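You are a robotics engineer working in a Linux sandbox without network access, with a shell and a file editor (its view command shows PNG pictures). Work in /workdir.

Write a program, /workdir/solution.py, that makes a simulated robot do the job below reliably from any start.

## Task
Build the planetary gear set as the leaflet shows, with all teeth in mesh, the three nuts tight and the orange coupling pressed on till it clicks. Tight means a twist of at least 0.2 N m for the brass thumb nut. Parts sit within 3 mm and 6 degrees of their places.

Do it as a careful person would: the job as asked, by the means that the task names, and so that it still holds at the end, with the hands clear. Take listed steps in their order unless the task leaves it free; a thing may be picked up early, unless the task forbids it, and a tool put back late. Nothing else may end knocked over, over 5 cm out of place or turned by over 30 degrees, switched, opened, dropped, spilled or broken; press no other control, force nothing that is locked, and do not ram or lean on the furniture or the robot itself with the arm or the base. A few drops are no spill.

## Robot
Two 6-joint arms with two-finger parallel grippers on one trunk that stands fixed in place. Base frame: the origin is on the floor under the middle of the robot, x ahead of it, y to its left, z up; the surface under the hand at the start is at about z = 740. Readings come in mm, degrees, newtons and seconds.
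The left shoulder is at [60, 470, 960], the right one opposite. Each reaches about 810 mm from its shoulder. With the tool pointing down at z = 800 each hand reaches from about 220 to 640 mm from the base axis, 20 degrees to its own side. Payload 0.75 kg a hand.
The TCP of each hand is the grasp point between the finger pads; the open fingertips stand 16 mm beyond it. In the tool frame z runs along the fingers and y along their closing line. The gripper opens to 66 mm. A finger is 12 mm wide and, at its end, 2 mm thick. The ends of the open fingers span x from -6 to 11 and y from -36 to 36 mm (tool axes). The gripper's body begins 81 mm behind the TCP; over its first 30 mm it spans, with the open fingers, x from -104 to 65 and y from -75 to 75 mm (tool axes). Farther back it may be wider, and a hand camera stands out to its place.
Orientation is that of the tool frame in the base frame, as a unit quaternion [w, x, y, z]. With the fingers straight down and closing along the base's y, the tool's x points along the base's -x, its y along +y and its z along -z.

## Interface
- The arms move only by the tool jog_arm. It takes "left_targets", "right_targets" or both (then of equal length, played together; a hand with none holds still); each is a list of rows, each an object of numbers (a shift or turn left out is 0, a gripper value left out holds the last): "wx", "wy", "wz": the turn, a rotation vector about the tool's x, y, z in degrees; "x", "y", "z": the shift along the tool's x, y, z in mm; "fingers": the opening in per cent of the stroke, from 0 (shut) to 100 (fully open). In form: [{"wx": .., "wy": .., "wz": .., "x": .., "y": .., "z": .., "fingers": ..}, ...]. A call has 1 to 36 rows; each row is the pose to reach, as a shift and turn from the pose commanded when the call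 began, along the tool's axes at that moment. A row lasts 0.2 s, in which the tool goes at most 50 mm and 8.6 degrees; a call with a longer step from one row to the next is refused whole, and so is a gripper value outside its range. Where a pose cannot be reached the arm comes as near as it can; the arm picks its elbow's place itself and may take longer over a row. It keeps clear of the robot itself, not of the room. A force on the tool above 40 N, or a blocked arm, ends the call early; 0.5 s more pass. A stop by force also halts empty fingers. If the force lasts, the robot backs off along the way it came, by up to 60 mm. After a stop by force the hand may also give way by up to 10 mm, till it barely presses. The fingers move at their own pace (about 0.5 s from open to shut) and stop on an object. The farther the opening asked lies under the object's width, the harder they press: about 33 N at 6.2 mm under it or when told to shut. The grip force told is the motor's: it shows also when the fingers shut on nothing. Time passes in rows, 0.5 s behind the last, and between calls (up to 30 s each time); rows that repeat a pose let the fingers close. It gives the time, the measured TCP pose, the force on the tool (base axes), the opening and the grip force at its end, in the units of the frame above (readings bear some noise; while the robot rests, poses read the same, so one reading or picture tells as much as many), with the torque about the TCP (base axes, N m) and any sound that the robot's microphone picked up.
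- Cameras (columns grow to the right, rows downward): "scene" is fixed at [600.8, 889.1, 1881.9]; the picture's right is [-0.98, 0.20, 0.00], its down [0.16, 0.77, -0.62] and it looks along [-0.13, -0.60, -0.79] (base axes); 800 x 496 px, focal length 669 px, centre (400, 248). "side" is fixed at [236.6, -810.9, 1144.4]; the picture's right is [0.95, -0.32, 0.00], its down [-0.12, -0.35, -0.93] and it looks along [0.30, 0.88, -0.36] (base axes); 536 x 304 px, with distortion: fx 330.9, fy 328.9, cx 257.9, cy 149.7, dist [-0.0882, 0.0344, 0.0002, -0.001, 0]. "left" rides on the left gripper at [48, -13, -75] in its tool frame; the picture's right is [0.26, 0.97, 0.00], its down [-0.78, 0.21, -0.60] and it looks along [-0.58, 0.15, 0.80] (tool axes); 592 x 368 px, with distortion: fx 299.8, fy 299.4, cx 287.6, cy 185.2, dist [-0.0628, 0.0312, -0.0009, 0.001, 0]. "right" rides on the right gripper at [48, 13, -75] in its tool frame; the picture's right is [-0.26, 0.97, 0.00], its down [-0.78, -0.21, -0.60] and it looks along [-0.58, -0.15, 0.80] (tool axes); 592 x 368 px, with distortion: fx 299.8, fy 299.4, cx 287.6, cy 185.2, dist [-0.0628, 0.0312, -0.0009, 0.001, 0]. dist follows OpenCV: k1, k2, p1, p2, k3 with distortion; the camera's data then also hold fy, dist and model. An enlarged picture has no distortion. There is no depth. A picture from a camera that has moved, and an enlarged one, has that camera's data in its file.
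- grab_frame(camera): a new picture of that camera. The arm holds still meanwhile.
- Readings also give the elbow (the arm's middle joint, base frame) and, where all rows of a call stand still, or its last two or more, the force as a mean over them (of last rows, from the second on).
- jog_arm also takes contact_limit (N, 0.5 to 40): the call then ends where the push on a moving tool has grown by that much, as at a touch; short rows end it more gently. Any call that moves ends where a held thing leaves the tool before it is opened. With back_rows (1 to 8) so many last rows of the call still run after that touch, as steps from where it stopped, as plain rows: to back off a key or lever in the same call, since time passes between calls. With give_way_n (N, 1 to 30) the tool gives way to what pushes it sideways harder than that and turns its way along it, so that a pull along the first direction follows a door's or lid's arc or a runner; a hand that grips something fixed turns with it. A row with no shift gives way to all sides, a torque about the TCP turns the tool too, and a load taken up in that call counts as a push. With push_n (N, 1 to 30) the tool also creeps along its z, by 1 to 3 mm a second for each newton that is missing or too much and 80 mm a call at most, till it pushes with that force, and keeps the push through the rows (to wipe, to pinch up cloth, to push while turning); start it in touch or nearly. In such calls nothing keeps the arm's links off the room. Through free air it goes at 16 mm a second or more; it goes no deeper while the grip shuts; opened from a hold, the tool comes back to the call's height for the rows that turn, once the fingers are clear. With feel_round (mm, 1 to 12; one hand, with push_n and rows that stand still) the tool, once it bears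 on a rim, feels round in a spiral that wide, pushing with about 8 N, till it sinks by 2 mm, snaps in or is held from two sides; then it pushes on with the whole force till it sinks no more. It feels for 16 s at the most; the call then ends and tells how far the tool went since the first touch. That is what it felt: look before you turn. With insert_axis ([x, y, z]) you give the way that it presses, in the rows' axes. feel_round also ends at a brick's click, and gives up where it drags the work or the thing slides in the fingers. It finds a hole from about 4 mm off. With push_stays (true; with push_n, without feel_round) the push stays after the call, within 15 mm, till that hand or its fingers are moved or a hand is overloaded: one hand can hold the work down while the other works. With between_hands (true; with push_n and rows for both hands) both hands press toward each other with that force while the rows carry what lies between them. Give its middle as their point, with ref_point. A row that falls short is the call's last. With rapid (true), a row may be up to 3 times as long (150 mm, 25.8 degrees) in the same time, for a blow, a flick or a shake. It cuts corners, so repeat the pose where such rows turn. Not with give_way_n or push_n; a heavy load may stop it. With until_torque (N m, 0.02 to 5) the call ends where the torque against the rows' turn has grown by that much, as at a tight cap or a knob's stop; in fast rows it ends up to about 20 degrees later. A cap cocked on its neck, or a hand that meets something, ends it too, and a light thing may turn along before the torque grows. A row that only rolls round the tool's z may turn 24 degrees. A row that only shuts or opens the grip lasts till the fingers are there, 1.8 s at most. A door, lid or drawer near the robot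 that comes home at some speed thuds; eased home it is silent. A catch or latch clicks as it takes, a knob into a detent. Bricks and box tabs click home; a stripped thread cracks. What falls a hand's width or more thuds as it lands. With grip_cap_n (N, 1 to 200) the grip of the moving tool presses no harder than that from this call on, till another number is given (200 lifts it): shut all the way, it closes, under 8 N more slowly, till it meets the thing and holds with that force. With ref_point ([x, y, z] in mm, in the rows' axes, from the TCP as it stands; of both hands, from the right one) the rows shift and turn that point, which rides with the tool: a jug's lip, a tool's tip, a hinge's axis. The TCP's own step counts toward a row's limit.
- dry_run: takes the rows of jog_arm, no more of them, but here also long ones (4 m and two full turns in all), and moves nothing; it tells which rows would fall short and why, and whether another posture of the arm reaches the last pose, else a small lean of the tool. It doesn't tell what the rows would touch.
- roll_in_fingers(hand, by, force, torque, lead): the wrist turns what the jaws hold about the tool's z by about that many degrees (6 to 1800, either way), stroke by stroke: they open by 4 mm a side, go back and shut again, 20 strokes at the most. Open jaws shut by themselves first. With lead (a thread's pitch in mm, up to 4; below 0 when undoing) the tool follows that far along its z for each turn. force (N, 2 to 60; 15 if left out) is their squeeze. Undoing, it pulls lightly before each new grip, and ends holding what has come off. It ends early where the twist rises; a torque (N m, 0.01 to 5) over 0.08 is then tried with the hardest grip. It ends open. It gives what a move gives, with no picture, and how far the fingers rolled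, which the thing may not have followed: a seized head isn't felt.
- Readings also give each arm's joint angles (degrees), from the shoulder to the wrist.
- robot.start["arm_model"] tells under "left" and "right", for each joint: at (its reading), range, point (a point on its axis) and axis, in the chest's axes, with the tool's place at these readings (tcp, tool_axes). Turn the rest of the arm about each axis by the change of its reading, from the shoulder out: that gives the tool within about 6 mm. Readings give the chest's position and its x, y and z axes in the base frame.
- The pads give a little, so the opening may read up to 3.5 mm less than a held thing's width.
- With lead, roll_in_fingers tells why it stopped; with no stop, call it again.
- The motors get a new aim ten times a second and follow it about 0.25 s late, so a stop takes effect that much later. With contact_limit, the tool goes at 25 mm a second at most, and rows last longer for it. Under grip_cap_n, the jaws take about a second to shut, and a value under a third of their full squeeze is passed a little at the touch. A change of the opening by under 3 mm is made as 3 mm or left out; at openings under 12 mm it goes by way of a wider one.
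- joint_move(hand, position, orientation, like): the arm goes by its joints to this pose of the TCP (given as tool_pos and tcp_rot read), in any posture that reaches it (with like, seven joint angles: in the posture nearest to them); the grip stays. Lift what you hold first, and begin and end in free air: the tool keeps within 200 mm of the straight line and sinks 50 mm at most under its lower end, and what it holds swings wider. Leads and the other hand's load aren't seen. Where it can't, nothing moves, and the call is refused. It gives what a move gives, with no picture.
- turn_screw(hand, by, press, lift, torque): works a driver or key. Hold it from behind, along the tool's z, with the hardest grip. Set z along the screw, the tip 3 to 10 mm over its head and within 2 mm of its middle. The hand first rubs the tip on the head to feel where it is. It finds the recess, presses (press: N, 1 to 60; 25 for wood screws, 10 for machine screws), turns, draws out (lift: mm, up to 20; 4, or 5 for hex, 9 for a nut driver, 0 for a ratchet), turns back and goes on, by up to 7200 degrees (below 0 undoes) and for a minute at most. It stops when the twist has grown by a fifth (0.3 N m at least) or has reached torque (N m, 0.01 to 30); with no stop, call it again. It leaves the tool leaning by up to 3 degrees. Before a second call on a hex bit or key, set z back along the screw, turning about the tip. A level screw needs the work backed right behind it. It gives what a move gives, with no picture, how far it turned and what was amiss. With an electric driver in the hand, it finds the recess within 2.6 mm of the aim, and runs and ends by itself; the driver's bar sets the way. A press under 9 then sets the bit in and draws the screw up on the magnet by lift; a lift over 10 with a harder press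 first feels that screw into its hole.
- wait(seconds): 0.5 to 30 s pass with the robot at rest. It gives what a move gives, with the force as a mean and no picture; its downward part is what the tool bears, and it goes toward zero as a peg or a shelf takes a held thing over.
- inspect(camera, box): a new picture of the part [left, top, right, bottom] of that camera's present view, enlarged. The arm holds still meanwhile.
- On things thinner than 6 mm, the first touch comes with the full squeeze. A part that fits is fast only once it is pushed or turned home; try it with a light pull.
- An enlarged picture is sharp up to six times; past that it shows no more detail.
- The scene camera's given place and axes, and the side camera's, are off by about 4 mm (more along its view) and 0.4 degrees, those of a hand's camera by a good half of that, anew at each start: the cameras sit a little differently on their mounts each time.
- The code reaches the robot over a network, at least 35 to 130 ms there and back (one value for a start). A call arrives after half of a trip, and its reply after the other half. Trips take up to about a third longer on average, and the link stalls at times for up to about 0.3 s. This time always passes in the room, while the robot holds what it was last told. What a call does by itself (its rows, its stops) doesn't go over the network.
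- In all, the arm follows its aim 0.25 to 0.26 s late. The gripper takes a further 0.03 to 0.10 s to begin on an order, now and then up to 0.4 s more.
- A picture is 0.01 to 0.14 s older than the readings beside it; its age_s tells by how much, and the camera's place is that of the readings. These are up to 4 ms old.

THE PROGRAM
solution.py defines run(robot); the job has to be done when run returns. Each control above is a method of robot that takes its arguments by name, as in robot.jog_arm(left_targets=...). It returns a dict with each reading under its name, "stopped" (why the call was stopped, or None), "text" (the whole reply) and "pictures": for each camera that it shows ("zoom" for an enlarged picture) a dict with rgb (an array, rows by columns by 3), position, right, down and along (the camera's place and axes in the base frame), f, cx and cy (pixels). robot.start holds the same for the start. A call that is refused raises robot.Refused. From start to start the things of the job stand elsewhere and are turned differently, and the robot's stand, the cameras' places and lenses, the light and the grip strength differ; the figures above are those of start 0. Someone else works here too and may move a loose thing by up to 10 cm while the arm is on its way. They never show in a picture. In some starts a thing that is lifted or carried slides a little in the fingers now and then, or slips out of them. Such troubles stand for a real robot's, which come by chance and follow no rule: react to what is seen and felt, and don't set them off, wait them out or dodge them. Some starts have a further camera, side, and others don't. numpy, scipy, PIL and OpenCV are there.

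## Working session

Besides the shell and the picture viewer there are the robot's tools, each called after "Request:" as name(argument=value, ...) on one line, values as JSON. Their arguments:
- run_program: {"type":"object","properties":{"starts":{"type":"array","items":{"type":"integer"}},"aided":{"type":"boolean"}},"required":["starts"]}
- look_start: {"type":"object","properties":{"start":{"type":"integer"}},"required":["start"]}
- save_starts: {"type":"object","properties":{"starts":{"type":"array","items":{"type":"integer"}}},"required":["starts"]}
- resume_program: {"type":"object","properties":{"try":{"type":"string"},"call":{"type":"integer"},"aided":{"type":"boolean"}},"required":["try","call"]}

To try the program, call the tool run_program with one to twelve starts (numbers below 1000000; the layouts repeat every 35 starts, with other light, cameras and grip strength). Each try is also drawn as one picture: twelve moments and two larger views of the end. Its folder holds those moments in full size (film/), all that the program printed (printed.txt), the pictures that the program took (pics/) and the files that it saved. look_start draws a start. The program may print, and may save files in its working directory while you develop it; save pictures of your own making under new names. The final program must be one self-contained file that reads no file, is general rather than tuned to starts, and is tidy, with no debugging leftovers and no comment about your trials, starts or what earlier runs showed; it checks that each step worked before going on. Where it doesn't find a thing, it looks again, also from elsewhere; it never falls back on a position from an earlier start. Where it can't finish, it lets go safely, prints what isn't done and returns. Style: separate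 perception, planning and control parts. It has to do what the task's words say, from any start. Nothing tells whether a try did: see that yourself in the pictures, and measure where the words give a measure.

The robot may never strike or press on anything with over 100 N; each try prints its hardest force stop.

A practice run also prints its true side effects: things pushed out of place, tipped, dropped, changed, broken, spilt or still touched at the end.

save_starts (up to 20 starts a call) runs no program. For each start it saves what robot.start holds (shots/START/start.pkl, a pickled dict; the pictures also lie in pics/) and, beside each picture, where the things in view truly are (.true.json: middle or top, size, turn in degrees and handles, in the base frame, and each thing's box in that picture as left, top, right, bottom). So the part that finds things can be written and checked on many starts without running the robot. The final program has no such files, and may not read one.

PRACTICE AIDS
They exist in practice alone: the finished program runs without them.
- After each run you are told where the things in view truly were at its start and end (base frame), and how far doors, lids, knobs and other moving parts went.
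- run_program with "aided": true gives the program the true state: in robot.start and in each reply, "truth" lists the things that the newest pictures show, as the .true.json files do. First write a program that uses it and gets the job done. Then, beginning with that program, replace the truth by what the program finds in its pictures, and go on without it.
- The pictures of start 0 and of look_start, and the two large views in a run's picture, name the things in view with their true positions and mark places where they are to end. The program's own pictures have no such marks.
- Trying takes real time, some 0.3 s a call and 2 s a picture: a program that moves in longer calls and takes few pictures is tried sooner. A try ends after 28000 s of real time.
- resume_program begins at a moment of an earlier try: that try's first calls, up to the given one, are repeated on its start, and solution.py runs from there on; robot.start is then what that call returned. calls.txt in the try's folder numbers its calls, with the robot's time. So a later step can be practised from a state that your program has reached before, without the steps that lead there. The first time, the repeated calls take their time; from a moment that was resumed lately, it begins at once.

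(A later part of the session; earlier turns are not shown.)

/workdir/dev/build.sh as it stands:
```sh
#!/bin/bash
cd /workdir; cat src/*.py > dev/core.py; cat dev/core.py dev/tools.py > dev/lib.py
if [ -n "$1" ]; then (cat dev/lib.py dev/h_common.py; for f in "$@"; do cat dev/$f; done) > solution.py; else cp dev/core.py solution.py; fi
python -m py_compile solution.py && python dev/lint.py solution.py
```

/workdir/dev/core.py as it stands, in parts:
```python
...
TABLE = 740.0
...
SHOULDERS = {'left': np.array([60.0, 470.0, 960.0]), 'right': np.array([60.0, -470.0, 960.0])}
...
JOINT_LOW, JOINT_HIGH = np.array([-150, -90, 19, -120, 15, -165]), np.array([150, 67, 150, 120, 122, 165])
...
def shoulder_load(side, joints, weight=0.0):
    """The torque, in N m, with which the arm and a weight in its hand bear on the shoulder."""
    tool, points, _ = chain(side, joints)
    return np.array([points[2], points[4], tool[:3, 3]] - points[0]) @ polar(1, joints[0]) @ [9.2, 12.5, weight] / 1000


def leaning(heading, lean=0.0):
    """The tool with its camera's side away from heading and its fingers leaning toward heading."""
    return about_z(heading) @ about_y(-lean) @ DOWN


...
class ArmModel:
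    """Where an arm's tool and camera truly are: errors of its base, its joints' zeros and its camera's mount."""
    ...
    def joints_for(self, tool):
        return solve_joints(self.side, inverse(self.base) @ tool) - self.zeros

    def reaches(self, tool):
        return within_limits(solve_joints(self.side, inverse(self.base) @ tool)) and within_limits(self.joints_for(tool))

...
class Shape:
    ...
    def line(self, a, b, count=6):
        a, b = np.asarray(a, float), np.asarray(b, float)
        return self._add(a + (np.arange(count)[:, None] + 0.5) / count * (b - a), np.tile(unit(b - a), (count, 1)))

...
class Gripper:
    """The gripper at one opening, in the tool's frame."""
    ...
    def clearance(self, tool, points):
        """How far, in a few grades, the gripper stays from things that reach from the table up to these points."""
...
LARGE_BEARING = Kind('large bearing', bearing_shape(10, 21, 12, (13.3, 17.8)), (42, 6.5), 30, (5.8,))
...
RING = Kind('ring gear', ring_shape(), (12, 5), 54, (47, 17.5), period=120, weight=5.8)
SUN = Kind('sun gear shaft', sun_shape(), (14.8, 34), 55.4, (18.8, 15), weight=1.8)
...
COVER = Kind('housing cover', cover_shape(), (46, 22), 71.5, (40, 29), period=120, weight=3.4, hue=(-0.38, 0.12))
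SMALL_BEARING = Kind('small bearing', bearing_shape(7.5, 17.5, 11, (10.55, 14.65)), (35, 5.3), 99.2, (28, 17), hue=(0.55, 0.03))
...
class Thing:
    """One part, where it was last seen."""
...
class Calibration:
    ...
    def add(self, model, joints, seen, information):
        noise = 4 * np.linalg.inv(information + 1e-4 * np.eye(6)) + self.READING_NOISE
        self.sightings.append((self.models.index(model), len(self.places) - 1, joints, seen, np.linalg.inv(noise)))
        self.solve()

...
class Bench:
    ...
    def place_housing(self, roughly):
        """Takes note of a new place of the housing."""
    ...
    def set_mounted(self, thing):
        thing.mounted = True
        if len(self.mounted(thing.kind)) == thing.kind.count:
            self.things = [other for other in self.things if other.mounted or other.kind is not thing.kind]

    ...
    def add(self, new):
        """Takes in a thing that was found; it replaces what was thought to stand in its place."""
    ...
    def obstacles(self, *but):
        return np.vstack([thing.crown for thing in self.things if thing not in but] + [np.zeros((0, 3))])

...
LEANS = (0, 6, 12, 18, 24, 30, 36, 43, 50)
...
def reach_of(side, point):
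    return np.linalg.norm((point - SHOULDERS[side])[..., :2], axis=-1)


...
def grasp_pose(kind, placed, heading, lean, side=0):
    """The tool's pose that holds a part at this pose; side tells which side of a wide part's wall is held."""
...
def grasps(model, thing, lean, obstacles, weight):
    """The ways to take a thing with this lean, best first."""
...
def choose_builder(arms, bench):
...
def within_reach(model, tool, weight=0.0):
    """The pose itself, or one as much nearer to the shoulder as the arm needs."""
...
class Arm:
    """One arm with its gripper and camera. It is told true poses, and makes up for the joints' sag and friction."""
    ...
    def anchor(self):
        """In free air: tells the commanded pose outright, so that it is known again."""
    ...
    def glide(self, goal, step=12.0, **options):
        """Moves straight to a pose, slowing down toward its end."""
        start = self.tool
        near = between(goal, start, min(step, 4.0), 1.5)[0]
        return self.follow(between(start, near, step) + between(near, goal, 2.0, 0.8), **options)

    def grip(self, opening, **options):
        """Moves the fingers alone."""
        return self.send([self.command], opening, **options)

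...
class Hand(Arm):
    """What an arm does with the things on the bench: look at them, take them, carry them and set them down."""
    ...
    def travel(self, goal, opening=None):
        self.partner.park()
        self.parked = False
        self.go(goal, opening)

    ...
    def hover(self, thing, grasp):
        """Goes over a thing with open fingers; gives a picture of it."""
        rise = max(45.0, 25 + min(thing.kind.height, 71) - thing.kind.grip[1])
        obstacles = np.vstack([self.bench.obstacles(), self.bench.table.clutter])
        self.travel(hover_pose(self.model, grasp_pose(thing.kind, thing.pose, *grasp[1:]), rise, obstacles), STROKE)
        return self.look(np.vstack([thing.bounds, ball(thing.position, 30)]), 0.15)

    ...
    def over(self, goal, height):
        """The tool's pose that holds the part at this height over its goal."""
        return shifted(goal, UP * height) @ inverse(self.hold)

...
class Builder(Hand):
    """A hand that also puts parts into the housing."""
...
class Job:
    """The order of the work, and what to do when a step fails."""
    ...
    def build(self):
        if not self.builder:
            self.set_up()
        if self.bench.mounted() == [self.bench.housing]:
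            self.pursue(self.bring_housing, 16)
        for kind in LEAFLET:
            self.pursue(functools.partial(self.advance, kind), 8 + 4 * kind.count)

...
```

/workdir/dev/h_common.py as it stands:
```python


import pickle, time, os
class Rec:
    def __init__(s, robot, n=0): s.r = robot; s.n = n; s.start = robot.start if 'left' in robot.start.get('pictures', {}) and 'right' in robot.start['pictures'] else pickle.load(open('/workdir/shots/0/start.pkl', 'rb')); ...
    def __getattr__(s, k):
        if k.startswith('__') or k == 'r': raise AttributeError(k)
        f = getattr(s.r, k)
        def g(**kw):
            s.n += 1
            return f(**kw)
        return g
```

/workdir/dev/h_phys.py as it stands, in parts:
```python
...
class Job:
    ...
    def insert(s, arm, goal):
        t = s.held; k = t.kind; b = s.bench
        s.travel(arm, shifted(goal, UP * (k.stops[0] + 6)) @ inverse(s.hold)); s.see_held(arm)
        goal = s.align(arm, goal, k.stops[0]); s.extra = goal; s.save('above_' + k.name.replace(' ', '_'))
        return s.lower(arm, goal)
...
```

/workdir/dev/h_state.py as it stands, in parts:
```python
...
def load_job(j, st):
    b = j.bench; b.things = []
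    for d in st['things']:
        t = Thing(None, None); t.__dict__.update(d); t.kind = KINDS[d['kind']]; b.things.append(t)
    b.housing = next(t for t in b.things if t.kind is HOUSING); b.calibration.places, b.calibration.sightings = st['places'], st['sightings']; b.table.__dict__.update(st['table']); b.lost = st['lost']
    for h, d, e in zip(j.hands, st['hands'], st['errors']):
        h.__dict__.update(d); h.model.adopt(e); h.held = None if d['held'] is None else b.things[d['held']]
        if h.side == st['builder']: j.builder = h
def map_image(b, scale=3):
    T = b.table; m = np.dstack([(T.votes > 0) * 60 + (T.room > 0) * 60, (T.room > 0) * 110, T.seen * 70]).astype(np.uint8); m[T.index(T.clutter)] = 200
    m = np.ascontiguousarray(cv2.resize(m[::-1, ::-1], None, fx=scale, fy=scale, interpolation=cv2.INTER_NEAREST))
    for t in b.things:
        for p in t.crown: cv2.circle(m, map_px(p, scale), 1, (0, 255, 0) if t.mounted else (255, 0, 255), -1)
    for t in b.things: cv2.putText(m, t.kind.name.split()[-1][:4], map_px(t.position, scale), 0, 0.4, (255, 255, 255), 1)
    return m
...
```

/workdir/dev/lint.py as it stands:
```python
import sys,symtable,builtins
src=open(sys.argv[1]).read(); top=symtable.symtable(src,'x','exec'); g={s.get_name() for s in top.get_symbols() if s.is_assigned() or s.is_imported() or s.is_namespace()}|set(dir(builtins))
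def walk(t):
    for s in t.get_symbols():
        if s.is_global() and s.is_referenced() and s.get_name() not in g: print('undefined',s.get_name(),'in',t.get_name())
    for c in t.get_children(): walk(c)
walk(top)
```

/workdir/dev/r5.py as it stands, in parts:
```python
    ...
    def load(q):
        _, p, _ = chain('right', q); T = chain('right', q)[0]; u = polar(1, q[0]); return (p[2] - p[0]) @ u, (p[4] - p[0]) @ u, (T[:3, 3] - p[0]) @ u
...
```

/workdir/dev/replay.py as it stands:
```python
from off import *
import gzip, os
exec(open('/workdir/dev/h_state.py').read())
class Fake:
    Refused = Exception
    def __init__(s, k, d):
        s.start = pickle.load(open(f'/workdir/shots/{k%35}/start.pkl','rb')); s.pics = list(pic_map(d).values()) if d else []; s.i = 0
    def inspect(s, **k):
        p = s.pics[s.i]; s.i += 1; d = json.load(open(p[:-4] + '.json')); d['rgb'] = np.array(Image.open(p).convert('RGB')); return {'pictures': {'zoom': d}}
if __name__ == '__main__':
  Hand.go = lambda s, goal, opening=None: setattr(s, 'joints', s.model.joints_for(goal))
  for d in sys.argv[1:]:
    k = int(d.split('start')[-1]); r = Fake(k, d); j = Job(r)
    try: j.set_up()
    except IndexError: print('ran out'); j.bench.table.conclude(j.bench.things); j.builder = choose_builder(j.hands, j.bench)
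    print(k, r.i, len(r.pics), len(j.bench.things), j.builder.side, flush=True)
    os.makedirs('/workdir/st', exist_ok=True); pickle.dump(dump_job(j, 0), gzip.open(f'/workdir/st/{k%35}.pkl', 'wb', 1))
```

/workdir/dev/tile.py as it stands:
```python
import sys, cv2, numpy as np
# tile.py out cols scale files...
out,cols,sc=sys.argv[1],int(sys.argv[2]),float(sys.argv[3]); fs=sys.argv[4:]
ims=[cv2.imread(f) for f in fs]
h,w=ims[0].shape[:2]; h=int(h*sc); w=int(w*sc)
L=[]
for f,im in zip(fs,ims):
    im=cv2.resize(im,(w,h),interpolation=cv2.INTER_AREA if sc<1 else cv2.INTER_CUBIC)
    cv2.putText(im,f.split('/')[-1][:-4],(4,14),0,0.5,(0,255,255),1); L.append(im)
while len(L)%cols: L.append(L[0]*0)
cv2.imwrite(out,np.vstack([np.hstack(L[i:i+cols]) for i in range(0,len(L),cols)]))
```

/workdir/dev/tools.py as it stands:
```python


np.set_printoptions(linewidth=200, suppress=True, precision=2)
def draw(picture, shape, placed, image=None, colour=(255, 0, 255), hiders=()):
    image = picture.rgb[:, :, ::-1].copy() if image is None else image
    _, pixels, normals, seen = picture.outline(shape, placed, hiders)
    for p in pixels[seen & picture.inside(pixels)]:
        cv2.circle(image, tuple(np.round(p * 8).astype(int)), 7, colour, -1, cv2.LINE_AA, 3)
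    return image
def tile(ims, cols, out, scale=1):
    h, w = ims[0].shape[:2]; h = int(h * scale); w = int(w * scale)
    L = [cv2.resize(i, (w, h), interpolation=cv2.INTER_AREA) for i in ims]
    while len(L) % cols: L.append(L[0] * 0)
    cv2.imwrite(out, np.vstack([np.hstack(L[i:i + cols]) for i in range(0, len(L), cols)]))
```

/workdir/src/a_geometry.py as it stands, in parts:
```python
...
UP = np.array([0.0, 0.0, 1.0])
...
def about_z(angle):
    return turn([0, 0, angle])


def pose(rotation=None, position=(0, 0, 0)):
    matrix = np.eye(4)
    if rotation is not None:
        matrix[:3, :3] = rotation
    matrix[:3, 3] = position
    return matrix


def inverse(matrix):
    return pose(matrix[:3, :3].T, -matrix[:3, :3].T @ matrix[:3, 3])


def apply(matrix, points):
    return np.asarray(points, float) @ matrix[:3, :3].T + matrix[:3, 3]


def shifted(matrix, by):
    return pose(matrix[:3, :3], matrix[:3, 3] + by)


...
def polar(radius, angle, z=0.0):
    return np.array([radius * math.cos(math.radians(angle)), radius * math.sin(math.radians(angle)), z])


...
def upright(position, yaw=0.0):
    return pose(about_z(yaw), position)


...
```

```bash
cd /workdir/dev; rm ../st/7.pkl; cat > plansim.py <<'E'
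from replay import *
import time
notes = []
def follow(s, path, free=True, forces=None, **o):
    w = s.held.kind.weight if s.held else 0; bad = set(); last = s.joints
    for t in path:
        q = s.model.joints_for(t)
        if not s.model.reaches(t): bad.add('lim%d' % np.argmax((q < JOINT_LOW) | (q > JOINT_HIGH)))
        if shoulder_load(s.side, q, w) > 11.6: bad.add('load')
        if np.abs(q - last).max() > 12: bad.add('jump')
        last = q
        pts = np.vstack([s.bench.obstacles(s.held, G.target), s.bench.table.clutter])
        if G.check and Gripper(66 if not s.held else s.held.kind.grip[0]).clearance(t, pts) < 2: bad.add('close')
        if s.held and len(s.bench.table.clutter):
            B = apply(t @ s.hold, s.held.kind.bounds); c = s.bench.table.clutter
            if np.any((np.linalg.norm(B[:, None, :2] - c[:, :2], axis=2) < 8)): bad.add('clutter')
    s.joints = last; G.rows += len(path)
    if bad: notes.append('!' + ','.join(bad))
class G: target = None; check = True; rows = 0
Arm.follow = follow; Arm.anchor = lambda s: None; Arm.look = lambda s, *a: None; Hand.stopped = lambda s, r: r
def take(s, thing, grasp):
    G.target = thing; s.hover(thing, grasp); t = grasp_pose(thing.kind, thing.pose, *grasp[1:]); s.joints = s.model.joints_for(t); s.held = thing; s.hold = inverse(t) @ thing.pose
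    s.joints = s.model.joints_for(within_reach(s.model, shifted(t, UP * 35), thing.kind.weight))
def put(s, goal, h):
    s.travel(s.over(goal, h)); t = s.held; t.pose = goal; s.joints = s.model.joints_for(within_reach(s.model, s.over(goal, 70))); s.held = None; return t
def nm(t): return t.kind.name.split()[0][:4] if t.kind in (RING, SUN, LARGE_BEARING, SMALL_BEARING) else t.kind.name.split()[-1][:4]
def carry(s, m):
    notes.append('%s:carry-%s(%.0f>%.0f c%.1f l%d)' % (s.side[0], nm(m.thing), reach_of(s.side, m.thing.position), reach_of(s.side, m.goal[:3, 3]), m.cost, m.grasp.lean)); take(s, m.thing, m.grasp); put(s, m.goal, 25)
def mount(s, m):
    if m.cost > 2.5 or s is not G.job.builder: notes.append('%s:%s(%.0f c%.1f l%d)' % (s.side[0], nm(m.thing), reach_of(s.side, m.thing.position), m.cost, m.grasp.lean))
    take(s, m.thing, m.grasp); s.bench.set_mounted(put(s, m.goal, m.thing.kind.catches[0] + 7))
Hand.carry = carry; Builder.mount = mount
odrag = Job.drag
def drag(j, p):
    if p.blockers: return odrag(j, p)
    notes.append('%s:DRAG-%s(%.0f>%.0f c%.1f l%d)' % (p.arm.side[0], nm(p.thing), reach_of(p.arm.side, p.thing.position), reach_of(p.arm.side, p.goal[:3, 3]), p.cost, p.grasp.lean))
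    G.target = p.thing; p.arm.hover(p.thing, p.grasp)
    if p.thing is j.bench.housing: j.bench.place_housing(p.goal)
    else: p.thing.pose = p.goal
Job.drag = drag
if __name__ == '__main__':
  for k in map(int, sys.argv[1:]):
    j = G.job = Job(Fake(k, None)); load_job(j, pickle.load(gzip.open(f'/workdir/st/{k}.pkl'))); notes.clear(); t0 = time.time(); G.rows = 0
    j.builder = choose_builder(j.hands, j.bench); im = map_image(j.bench, 2)
    try: j.build(); end = 'OK'
    except Unfinished as e: end = 'FAIL ' + str(e)
    cv2.imwrite(f'/workdir/v/p{k}.png', np.hstack([im, map_image(j.bench, 2)]))
    print(k, j.builder.side, end, '%.0fs' % (time.time() - t0), G.rows, ' '.join(notes), flush=True)
E
export OMP_NUM_THREADS=1; (timeout 550 python plansim.py 0 1 2 3 4 5 & timeout 550 python plansim.py 6 8 9 10 11; wait) 2>&1 | tail -40
```

```text
0 left FAIL a step failed too often 89s 780 r:carry-nut(576>552 c0.1 l0) l:DRAG-hous(604>504 c6.9 l0) l:larg(441 c5.4 l6) !jump r:carry-smal(499>511 c1.2 l0) r:DRAG-ring(587>472 c3.6 l0) r:DRAG-ring(472>452 c1.1 l0) r:DRAG-ring(452>432 c1.1 l0) r:DRAG-ring(432>412 c1.1 l0) r:DRAG-ring(412>392 c1.1 l0) r:DRAG-ring(392>375 c2.1 l0) r:carry-coup(268>443 c2.0 l0) r:DRAG-ring(375>355 c1.1 l0) r:DRAG-ring(355>335 c1.2 l0) r:DRAG-ring(335>315 c1.5 l0) r:DRAG-ring(315>296 c1.9 l0)
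1 left FAIL the bronze bush cannot be taken 10s 365 l:DRAG-hous(521>504 c7.0 l0) l:larg(318 c4.0 l0)
6 left FAIL a step failed too often 102s 934 l:carry-pin(398>297 c0.3 l0) l:carry-pin(462>383 c0.3 l0) l:carry-gear(492>329 c0.9 l0) l:carry-bush(516>434 c1.3 l6) l:DRAG-hous(619>479 c4.7 l0) l:larg(655 c9.9 l30) !close l:bush(671 c6.0 l30) r:carry-smal(487>474 c0.9 l0) r:DRAG-ring(602>477 c4.6 l0) r:carry-top(454>460 c3.1 l0) r:DRAG-ring(477>458 c1.2 l0) r:carry-nut(359>572 c1.8 l0) r:DRAG-ring(458>438 c1.2 l0) r:DRAG-ring(438>422 c2.7 l0) r:carry-coup(374>362 c3.1 l0) r:DRAG-ring(422>402 c1.1 l0) r:DRAG-ring(402>382 c1.1 l0) r:DRAG-ring(382>364 c1.7 l0) r:DRAG-ring(364>345 c1.4 l0)
2 left FAIL a step failed too often 82s 865 l:carry-nut(428>408 c0.1 l0) l:carry-pin(483>439 c0.1 l0) l:carry-larg(486>520 c0.2 l0) l:DRAG-hous(570>490 c4.2 l0) l:larg(520 c4.0 l0) l:carr(562 c5.5 l24) l:pin(675 c5.4 l24) !jump !jump l:bush(618 c6.5 l30) l:gear(621 c2.5 l12) !jump !jump r:carry-cove(454>475 c3.2 l0) r:DRAG-ring(634>474 c3.8 l0) r:DRAG-ring(474>454 c1.1 l0) r:DRAG-ring(454>436 c2.2 l0) r:carry-smal(351>582 c1.6 l0) r:DRAG-ring(436>417 c1.1 l0) r:DRAG-ring(417>397 c1.1 l0) r:DRAG-ring(397>377 c1.1 l0) r:DRAG-ring(377>357 c1.1 l0) r:DRAG-ring(357>338 c1.4 l0) r:DRAG-ring(338>320 c2.2 l0) r:DRAG-ring(320>302 c3.7 l0)
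8 left FAIL a step failed too often 100s 945 l:carry-bush(433>397 c0.1 l0) l:carry-bush(406>332 c0.2 l0) l:carry-gear(516>461 c0.2 l0) r:carry-larg(528>505 c0.4 l0) l:DRAG-hous(613>496 c5.6 l0) l:larg(541 c4.0 l0) l:carr(724 c14.2 l50) !jump !jump l:pin(654 c3.6 l18) r:carry-smal(422>535 c1.4 l0) r:DRAG-ring(571>472 c4.6 l0) r:carry-top(456>450 c3.1 l0) r:DRAG-ring(472>453 c1.2 l0) r:DRAG-ring(453>435 c1.7 l0) r:DRAG-ring(435>416 c1.7 l0) r:carry-nut(337>496 c1.8 l0) r:DRAG-ring(416>397 c1.2 l0) r:DRAG-ring(397>377 c1.1 l0) r:DRAG-ring(377>357 c1.1 l0) r:DRAG-ring(357>337 c1.1 l0) r:DRAG-ring(337>317 c1.1 l0)
3 left FAIL a step failed too often 66s 1023 l:carry-pin(458>438 c0.1 l0) l:carry-nut(465>385 c0.4 l0) l:carry-pin(569>493 c0.4 l0) l:carry-gear(525>329 c0.8 l0) l:carry-bush(551>311 c0.9 l0) l:carry-nut(561>380 c3.2 l6) l:DRAG-hous(680>512 c14.2 l24) l:larg(376 c4.0 l0) l:carr(654 c4.9 l24) l:pin(730 c12.1 l50) r:carry-cove(403>308 c3.4 l0) r:DRAG-ring(598>469 c3.0 l0) r:DRAG-ring(469>449 c1.1 l0) r:DRAG-ring(449>432 c2.1 l0) r:carry-cove(308>301 c3.1 l0) r:DRAG-ring(432>412 c1.1 l0) r:DRAG-ring(412>392 c1.1 l0) r:DRAG-ring(392>374 c1.7 l0) r:DRAG-ring(374>357 c3.3 l0) r:DRAG-ring(357>341 c8.3 l0) r:carry-cove(301>301 c3.1 l0) r:DRAG-ring(341>325 c9.9 l0)
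9 left FAIL the ring gear cannot be taken 57s 690 l:larg(331 c4.0 l0) !jump l:gear(579 c3.4 l12) r:DRAG-ring(687>478 c9.8 l30) r:DRAG-ring(478>458 c1.2 l0) r:DRAG-ring(458>438 c1.2 l0) r:DRAG-ring(438>418 c1.2 l0) r:DRAG-ring(418>399 c1.2 l0) r:DRAG-ring(399>379 c1.2 l0) r:DRAG-ring(379>359 c1.6 l0) r:DRAG-ring(359>340 c1.9 l0) r:DRAG-ring(340>321 c2.6 l0) r:DRAG-ring(321>301 c4.3 l0) r:DRAG-ring(301>281 c9.1 l0)
4 left FAIL a step failed too often 49s 787 l:carry-bush(468>479 c0.2 l0) l:carry-nut(525>542 c0.4 l0) l:DRAG-hous(630>513 c6.3 l0) l:larg(413 c4.0 l0) l:pin(673 c3.4 l24) !jump !jump l:pin(615 c4.5 l24) l:bush(598 c3.3 l18) l:bush(641 c3.8 l24) !jump !jump l:gear(436 c2.7 l6) r:carry-cove(407>370 c3.7 l0) r:DRAG-ring(587>468 c2.7 l0) r:DRAG-ring(468>448 c1.0 l0) r:DRAG-ring(448>428 c1.0 l0) r:DRAG-ring(428>408 c1.0 l0) r:DRAG-ring(408>388 c1.0 l0) r:DRAG-ring(388>368 c1.0 l0) r:DRAG-ring(368>350 c1.6 l0) r:DRAG-ring(350>332 c2.8 l0) r:DRAG-ring(332>313 c5.6 l0) r:carry-coup(309>542 c1.1 l0) r:DRAG-ring(313>297 c8.5 l0)
5 right OK 19s 1230 r:carry-gear(564>561 c0.2 l0) r:carry-coup(481>364 c0.8 l0) r:DRAG-hous(640>498 c6.7 l6) l:larg(430 c5.7 l12) l:carr(641 c3.5 l24) l:pin(437 c0.8 l6) l:pin(478 c2.1 l12) l:pin(470 c3.0 l18) l:bush(402 c1.1 l6) l:bush(496 c2.7 l12) l:bush(664 c3.6 l24) l:gear(350 c1.3 l6) l:gear(621 c3.0 l18) r:ring(560 c7.2 l24) l:sun(475 c2.7 l18) r:smal(431 c4.0 l0) l:nut(340 c0.3 l0)
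10 left FAIL a step failed too often 82s 921 r:carry-gear(567>501 c0.2 l0) l:carry-larg(460>405 c0.2 l0) l:carry-gear(449>341 c0.4 l0) l:DRAG-hous(609>489 c4.6 l0) l:larg(405 c5.3 l6) l:carr(664 c6.3 l30) !jump !jump l:pin(689 c5.6 l30) l:pin(723 c9.2 l43) l:bush(613 c4.4 l24) r:DRAG-ring(522>474 c3.5 l0) r:DRAG-ring(474>458 c2.7 l0) r:carry-top(397>479 c0.9 l0) r:DRAG-ring(458>404 c2.3 l0) r:DRAG-ring(404>384 c1.1 l0) r:DRAG-ring(384>365 c1.2 l0) r:DRAG-ring(365>345 c1.1 l0) r:DRAG-ring(345>327 c2.1 l0) r:carry-smal(267>533 c1.8 l0) r:DRAG-ring(327>308 c1.2 l0) r:DRAG-ring(308>288 c1.7 l0) r:DRAG-ring(288>269 c4.6 l0)
11 left FAIL a step failed too often 59s 788 l:carry-bush(433>524 c1.6 l6) l:DRAG-hous(525>485 c3.0 l0) l:larg(384 c4.0 l0) l:bush(664 c10.1 l30) r:carry-top(598>479 c4.2 l6) !jump r:DRAG-ring(654>476 c7.3 l12) r:DRAG-ring(476>456 c1.1 l0) r:DRAG-ring(456>437 c1.4 l0) r:DRAG-ring(437>419 c1.7 l0) r:DRAG-ring(419>390 c1.4 l0) r:DRAG-ring(390>370 c1.1 l0) r:DRAG-ring(370>350 c1.1 l0) r:DRAG-ring(350>330 c1.2 l0) r:DRAG-ring(330>310 c1.4 l0) r:DRAG-ring(310>292 c2.8 l0) r:DRAG-ring(292>268 c12.2 l0)
```

```bash
cd /workdir/dev; cat > /tmp/a.py <<'E'
import sys; sys.path.insert(0,'/workdir/dev')
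from plansim import *
m=ArmModel('left')
for kind in (RING,COVER):
  for r in range(440,660,20):
    th=Thing(kind,upright(SHOULDERS['left']*[1,1,0]+polar(r,-55,TABLE)))
    out=[]
    for lean in LEANS:
        g=grasps(m,th,lean,np.zeros((0,3)),kind.weight)
        if g: t=grasp_pose(kind,th.pose,*g[0][1:]); out.append('%d:%.1f(%d,%.1f)'%(lean,g[0].cost,g[0].heading+55,shoulder_load('left',m.joints_for(shifted(t,UP*35)),kind.weight)))
    print(kind.name,r,*out)
# housing at 490: mounting
for r in (460,490,520):
    goal=upright(SHOULDERS['left']*[1,1,0]+polar(r,-45,TABLE+54)); th=Thing(RING,goal); out=[]
    for lean in LEANS:
        g=grasps(m,th,lean,np.zeros((0,3)),5.8)
        if g: out.append('%d:%.1f(%d)'%(lean,g[0].cost,g[0].heading+45))
    print('mount',r,*out)
E
OMP_NUM_THREADS=1 python /tmp/a.py; python tile.py ../v/a.png 1 1 ../v/p0.png ../v/p1.png ../v/p9.png
```

```text
ring gear 440 0:0.0(7,9.9) 6:0.8(-7,9.5) 12:1.6(7,9.5) 18:3.0(-30,9.7) 24:4.4(-37,9.7) 30:5.8(-37,9.5) 36:7.2(-45,9.7) 43:8.6(-60,10.3) 50:10.2(-60,10.3)
ring gear 460 0:0.0(-15,10.3) 6:0.8(-7,10.0) 12:1.5(-7,9.6) 18:2.8(22,10.0) 24:4.2(37,10.2) 30:5.6(-37,10.0) 36:7.0(-37,9.8) 43:8.5(-52,10.4) 50:10.1(-52,10.3)
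ring gear 480 0:0.2(37,10.3) 6:0.8(-15,10.3) 12:1.5(-7,10.1) 18:2.6(15,10.3) 24:4.0(30,10.4) 30:5.5(-37,10.4) 36:6.8(37,10.3) 43:8.4(-37,10.1) 50:10.1(-45,10.4)
ring gear 500 0:0.7(52,10.5) 6:1.1(-37,10.4) 12:1.6(-22,10.3) 18:2.6(0,10.3) 24:4.1(15,10.4) 30:5.6(22,10.4) 36:6.9(-30,10.4) 43:8.4(-30,10.2) 50:10.2(-37,10.4)
ring gear 520 0:1.9(-75,10.7) 6:2.2(52,10.7) 12:2.3(-37,10.6) 18:2.6(-22,10.4) 24:4.1(-7,10.3) 30:5.7(-45,9.8) 36:7.0(45,9.7) 43:8.7(-60,9.9) 50:10.2(67,10.2)
ring gear 540 0:4.4(-82,11.2) 6:4.5(-60,11.1) 12:4.1(45,11.0) 18:3.7(-37,10.7) 24:4.1(-37,10.5) 30:5.4(45,10.3) 36:6.8(-45,10.1) 43:8.5(-52,10.1) 50:10.1(-60,10.3)
ring gear 560 24:5.6(-30,11.0) 30:6.0(37,10.7) 36:7.0(-45,10.6) 43:8.3(-45,10.4) 50:10.1(-45,10.3)
ring gear 580 30:8.0(-37,11.1) 36:8.3(-37,10.9) 43:9.1(-37,10.7) 50:10.5(-37,10.6)
ring gear 600 43:11.4(-30,11.1) 50:12.1(37,11.0)
ring gear 620
ring gear 640
housing cover 440 0:0.0(0,8.9) 6:0.8(0,8.5) 12:1.5(0,8.1) 18:3.1(-30,7.9) 24:4.6(-45,7.9) 30:5.9(45,7.7) 36:7.4(-45,7.6) 43:8.9(60,8.1) 50:10.1(75,8.8)
housing cover 460 0:0.0(0,9.3) 6:0.8(0,8.9) 12:1.5(0,8.5) 18:2.8(30,8.3) 24:4.4(45,8.3) 30:5.8(-45,8.2) 36:7.2(45,8.0) 43:8.7(-60,8.5) 50:9.9(-75,9.2)
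housing cover 480 0:0.0(0,9.8) 6:0.8(0,9.3) 12:1.5(0,9.0) 18:2.6(15,8.6) 24:4.2(-30,8.5) 30:5.6(-45,8.6) 36:7.0(-45,8.4) 43:8.5(-60,8.9) 50:9.7(-75,9.6)
housing cover 500 0:0.0(0,10.2) 6:0.8(0,9.8) 12:1.5(0,9.4) 18:2.4(0,9.0) 24:3.9(30,8.9) 30:5.4(-45,9.0) 36:6.8(45,8.8) 43:8.3(60,9.3) 50:9.6(-75,10.0)
housing cover 520 0:0.4(0,10.6) 6:0.8(0,10.2) 12:1.5(0,9.8) 18:2.2(0,9.4) 24:3.7(30,9.3) 30:5.3(-30,9.1) 36:6.6(-45,9.2) 43:8.1(-45,9.1) 50:9.4(-75,10.4)
housing cover 540 0:2.1(0,11.0) 6:1.2(0,10.6) 12:1.5(0,10.2) 18:2.2(0,9.9) 24:3.5(-15,9.6) 30:4.9(-30,9.5) 36:6.4(-45,9.7) 43:7.9(-45,9.5) 50:9.2(-60,10.1)
housing cover 560 6:3.0(0,11.1) 12:2.0(0,10.7) 18:2.3(0,10.3) 24:3.2(-15,10.0) 30:4.6(-30,9.9) 36:6.2(-45,10.1) 43:7.7(-45,9.9) 50:9.2(-60,10.5)
housing cover 580 12:3.9(0,11.1) 18:2.9(0,10.7) 24:3.0(0,10.4) 30:4.5(-30,10.3) 36:5.9(-30,10.1) 43:7.5(-45,10.3) 50:9.0(-45,10.2)
housing cover 600 18:5.0(0,11.1) 24:3.9(0,10.8) 30:4.5(0,10.5) 36:5.7(30,10.5) 43:7.4(-30,10.3) 50:9.0(-30,10.1)
housing cover 620 24:6.2(0,11.2) 30:5.3(0,10.9) 36:6.2(0,10.6) 43:7.6(30,10.7) 50:8.8(30,10.5)
housing cover 640 36:7.4(0,11.0) 43:8.5(-15,10.8) 50:9.7(-30,10.9)
mount 460 0:0.0(-7) 6:0.8(-7) 12:1.5(-7) 18:2.3(0) 24:3.6(22) 30:5.0(-30) 36:6.5(37) 43:8.0(-45) 50:9.4(52)
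mount 490 0:0.2(-37) 6:0.8(-15) 12:1.5(-7) 18:2.3(-7) 24:3.4(15) 30:4.8(30) 36:6.1(30) 43:7.8(-37) 50:9.3(-45)
mount 520 0:1.3(67) 6:1.6(-45) 12:1.8(-30) 18:2.3(-15) 24:3.3(0) 30:4.7(-15) 36:6.2(-22) 43:7.6(-30) 50:9.2(-30)
```

View /workdir/v/a.png

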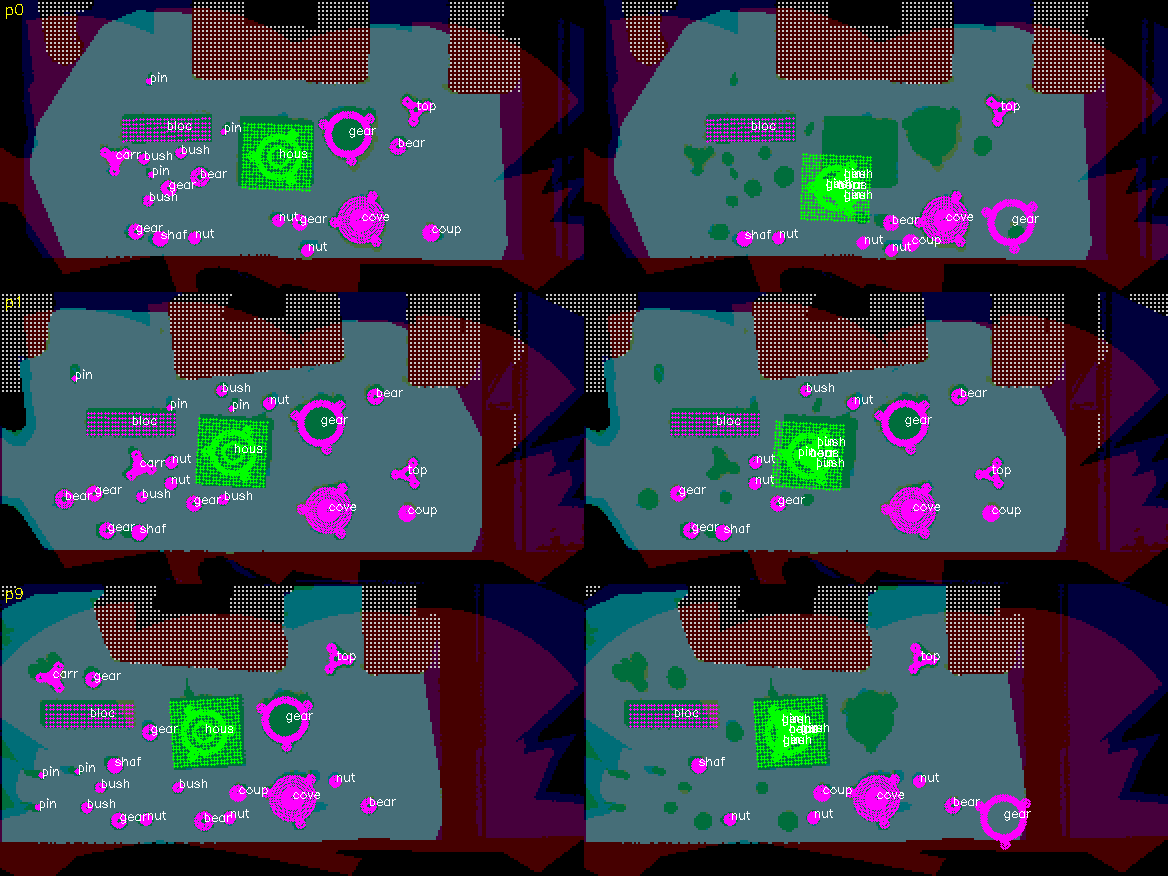

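```bash
cd /workdir; ls v | head -50 | tr '\n' ' '; ls start0/pics; python - <<'E'
import cv2, json, numpy as np, glob
a=cv2.imread('shots/0/pics/000_scene.png'); b=cv2.imread('shots/0/pics/000_side.png')
print(a.shape, b.shape)
cv2.imwrite('v/a.png', np.vstack([cv2.resize(b,None,fx=2.4,fy=2.4,interpolation=cv2.INTER_CUBIC)[:, :1280], cv2.resize(a[60:380,150:680],(1280,773),interpolation=cv2.INTER_CUBIC)[:640]]))
print([t['name'] for t in json.load(open('shots/0/pics/000_side.true.json'))['things']])
E
```

```text
a.png a1.png a10.png a16.png a2.png a25.png a34.png b.png leaflet.png m0.png m1.png m2.png m3.png p0.png p1.png p10.png p11.png p2.png p3.png p4.png p5.png p6.png p8.png p9.png 000_left.json
000_left.png
000_right.json
000_right.png
000_scene.json
000_scene.png
000_side.json
000_side.png
(496, 800, 3) (304, 536, 3)
['gear housing', 'large bearing', 'planet carrier', 'planet pin', 'bronze bush', 'planet gear', 'planet pin', 'bronze bush', 'planet gear', 'planet pin', 'bronze bush', 'planet gear', 'ring gear', 'sun gear shaft', 'carrier top', 'housing cover']
```

View /workdir/v/a.png

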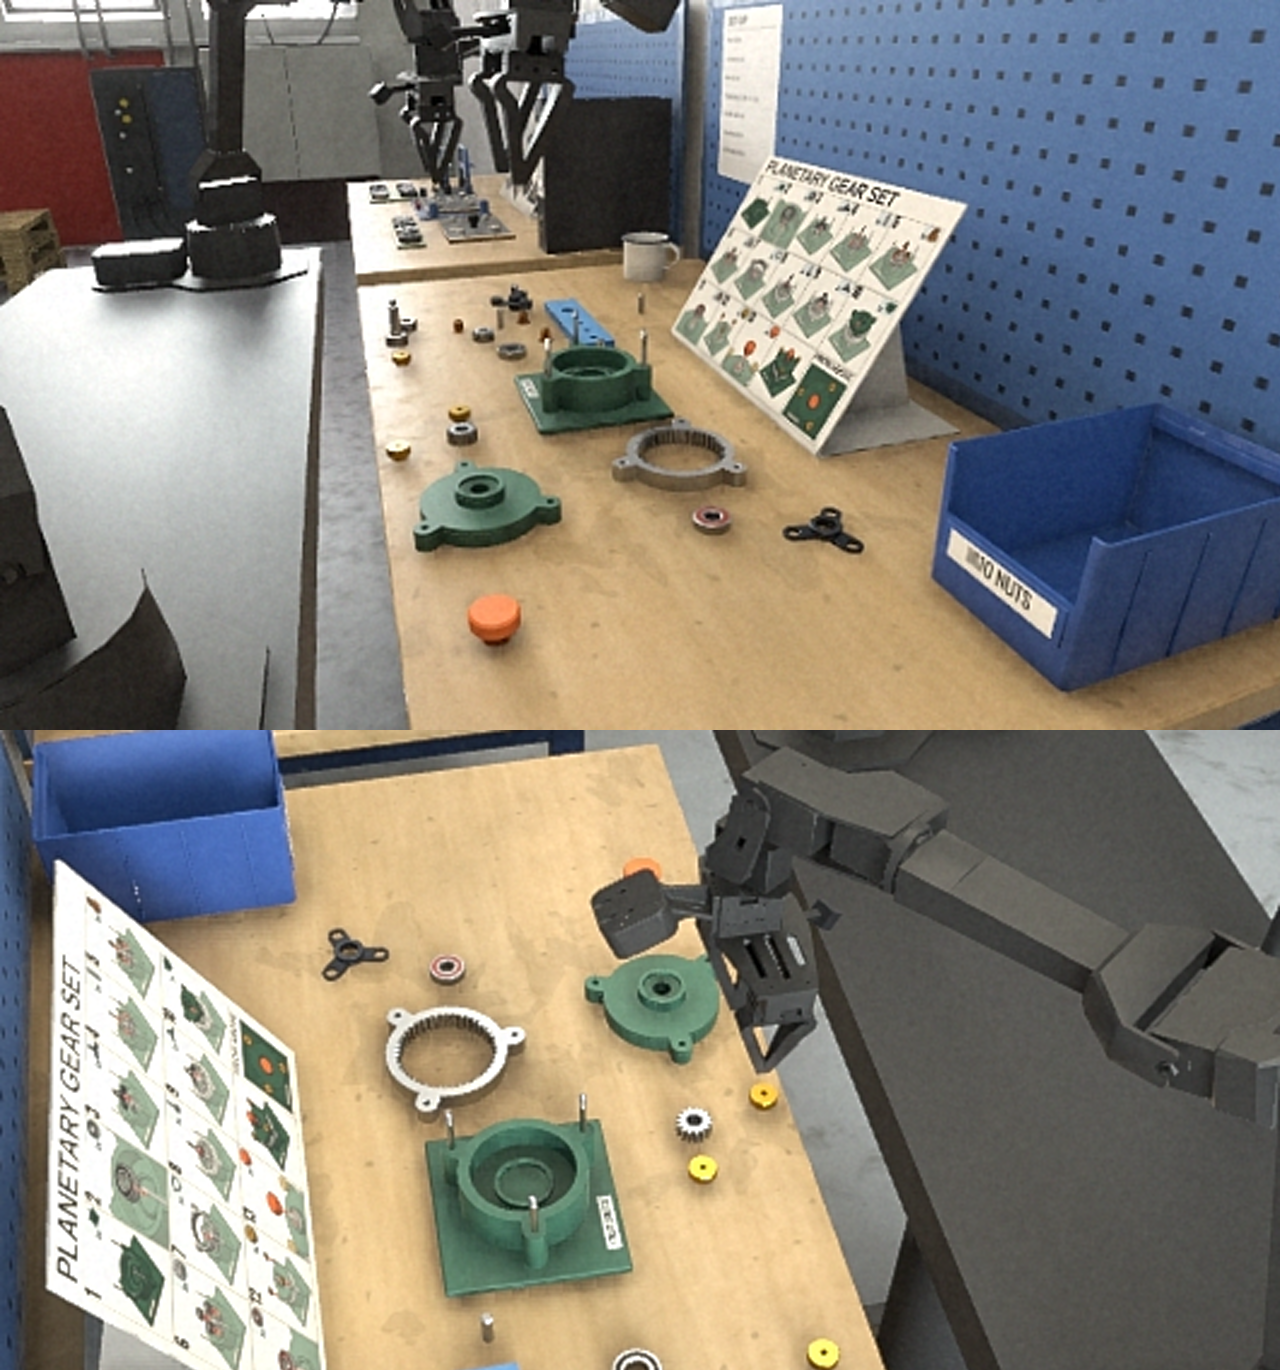

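```bash
cd /workdir; cat > dev/p1.py <<'E'


def run(robot):
    j = Job(robot); h = j.hands[1]; out = []
    for roll in (0, 90, -90):
        h.anchor(); h.glide(pose(leaning(-17.7) @ about_z(roll), [400, -300, 990]), 30)
        r = robot.inspect(camera='side', box=[140, 0, 380, 136]); out.append((r['pictures']['zoom'], h.tool))
    r = robot.inspect(camera='side', box=[260, 50, 536, 300]); out.append((r['pictures']['zoom'], h.tool))
    pickle.dump(out, open('g.pkl', 'wb'))
E
dev/build.sh p1.py; python - <<'E'
import json, numpy as np, cv2
d=json.load(open('shots/0/pics/000_side.json'))
K=np.array([[d['f'],0,d['cx']],[0,d['fy'],d['cy']],[0,0,1]]); R=np.array([d['right'],d['down'],d['along']]).T; p=np.array(d['position'])
def ray(u,v): return R@np.r_[cv2.undistortPoints(np.array([[[u/2.4,v/2.4]]],float),K,np.array(d['dist']))[0,0],1]
def lvl(u,v,z=740): r=ray(u,v); return p+r*(z-p[2])/r[2]
def aty(u,v,y): r=ray(u,v); return p+r*(y-p[1])/r[1]
a=lvl(820,452); b=lvl(674,332); print('leaflet foot',a,b,'top',aty(968,205,a[1]),aty(768,156,b[1]))
c=lvl(934,578); e=lvl(1068,690); print('bin',c,e,aty(953,443,c[1]),aty(1100,540,e[1]))
m=lvl(645,283); print('mug',m,aty(645,240,m[1]))
E
```

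```text
leaflet foot [ 682.39239535 -163.31580802  740.        ] [680.58883035 249.61291776 740.        ] top [ 832.16865521 -163.31580802 1000.99809435] [ 823.96536339  249.61291776 1001.48134286]
bin [ 653.08080416 -388.4370465   740.        ] [ 658.16981316 -524.80130213  740.        ] [ 646.76195296 -388.4370465   867.33214604] [ 647.08275462 -524.80130213  865.93532871]
mug [733.67807704 521.51343005 740.        ] [732.71493094 521.51343005 821.66897414]
```

Request:
run_program(starts=[0])

```text
start 0: the program ran to its end; ended at 14 s after 8 calls; force stops 0; side effects: none; picture: runs/039_start0/film.png
truly, at the start (base frame, mm): gear housing middle [489.0, 44.0, 790.0], turned -92.0 degrees; large bearing middle [431.0, 230.0, 746.0], turned -111.0 degrees; planet carrier middle [472.0, 442.0, 762.0], turned 176.0 degrees; planet pin middle [543.0, 169.0, 756.0], turned -72.0 degrees; bronze bush middle [491.0, 276.0, 749.0], turned 170.0 degrees; planet gear middle [297.0, 392.0, 748.0], turned -13.0 degrees; planet pin middle [671.0, 353.0, 756.0], turned -100.0 degrees; bronze bush middle [373.0, 359.0, 749.0], turned -44.0 degrees; planet gear middle [324.0, -14.0, 748.0], turned -109.0 degrees; planet pin middle [438.0, 351.0, 756.0], turned 20.0 degrees; bronze bush middle [477.0, 369.0, 749.0], turned 54.0 degrees; planet gear middle [404.0, 308.0, 748.0], turned 176.0 degrees; ring gear middle [522.0, -142.0, 749.0], turned 6.0 degrees; sun gear shaft middle [278.0, 331.0, 775.0], turned 134.0 degrees; carrier top middle [599.0, -301.0, 745.0], turned 168.0 degrees; housing cover middle [318.0, -160.0, 756.0], turned -86.0 degrees
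truly, at the end (base frame, mm): gear housing middle [489.0, 44.0, 790.0], turned -92.0 degrees; large bearing middle [431.0, 230.0, 746.0], turned -111.0 degrees; planet carrier middle [472.0, 442.0, 762.0], turned 176.0 degrees; planet pin middle [543.0, 169.0, 756.0], turned -72.0 degrees; bronze bush middle [491.0, 276.0, 749.0], turned 170.0 degrees; planet gear middle [297.0, 392.0, 748.0], turned -13.0 degrees; planet pin middle [671.0, 353.0, 756.0], turned -100.0 degrees; bronze bush middle [373.0, 359.0, 749.0], turned -44.0 degrees; planet gear middle [324.0, -14.0, 748.0], turned -109.0 degrees; planet pin middle [438.0, 351.0, 756.0], turned 20.0 degrees; bronze bush middle [477.0, 369.0, 749.0], turned 54.0 degrees; planet gear middle [404.0, 308.0, 748.0], turned 176.0 degrees; ring gear middle [522.0, -142.0, 749.0], turned 6.0 degrees; sun gear shaft middle [278.0, 331.0, 775.0], turned 134.0 degrees; carrier top middle [599.0, -301.0, 745.0], turned 168.0 degrees; housing cover middle [318.0, -160.0, 756.0], turned -86.0 degrees
```

```bash
cd /workdir/dev; cat > /tmp/a.py <<'E'
import sys; sys.path.insert(0,'/workdir/dev')
from off import *
out=pickle.load(open('/workdir/runs/039_start0/g.pkl','rb')); ims=[]
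for (d,tool),ax in zip(out[:2],(0,1)):
    R=np.array([d['right'],d['down'],d['along']]).T; s=2.2
    u=np.arange(-140,140,1/s); z=np.arange(-230,30,1/s); U,Z=np.meshgrid(u,z); P=np.zeros(U.shape+(3,)); P[...,ax]=U; P[...,2]=Z
    Q=(apply(tool,P)-d['position'])@R; px=(Q[...,:2]/Q[...,2:]*d['f']+[d['cx']-.5,d['cy']-.5]).astype(np.float32)
    im=cv2.remap(d['rgb'][:,:,::-1],px,None,cv2.INTER_CUBIC); im=(255*(im/255.)**0.6).astype(np.uint8)
    for v in range(-140,140,20): cv2.line(im,(int((v+140)*s),0),(int((v+140)*s),8),(0,0,255)); cv2.putText(im,str(v),(int((v+140)*s)-10,20),0,0.35,(0,0,255))
    for v in range(-220,30,20):
        cv2.putText(im,str(v),(0,int((v+230)*s)),0,0.35,(0,0,255))
        for w in range(-140,140,20): cv2.circle(im,(int((w+140)*s),int((v+230)*s)),1,(0,255,255),-1)
    ims.append(im)
cv2.imwrite('/workdir/v/a.png',np.hstack(ims))
E
OMP_NUM_THREADS=1 python /tmp/a.py
```

```text
(no output)
```

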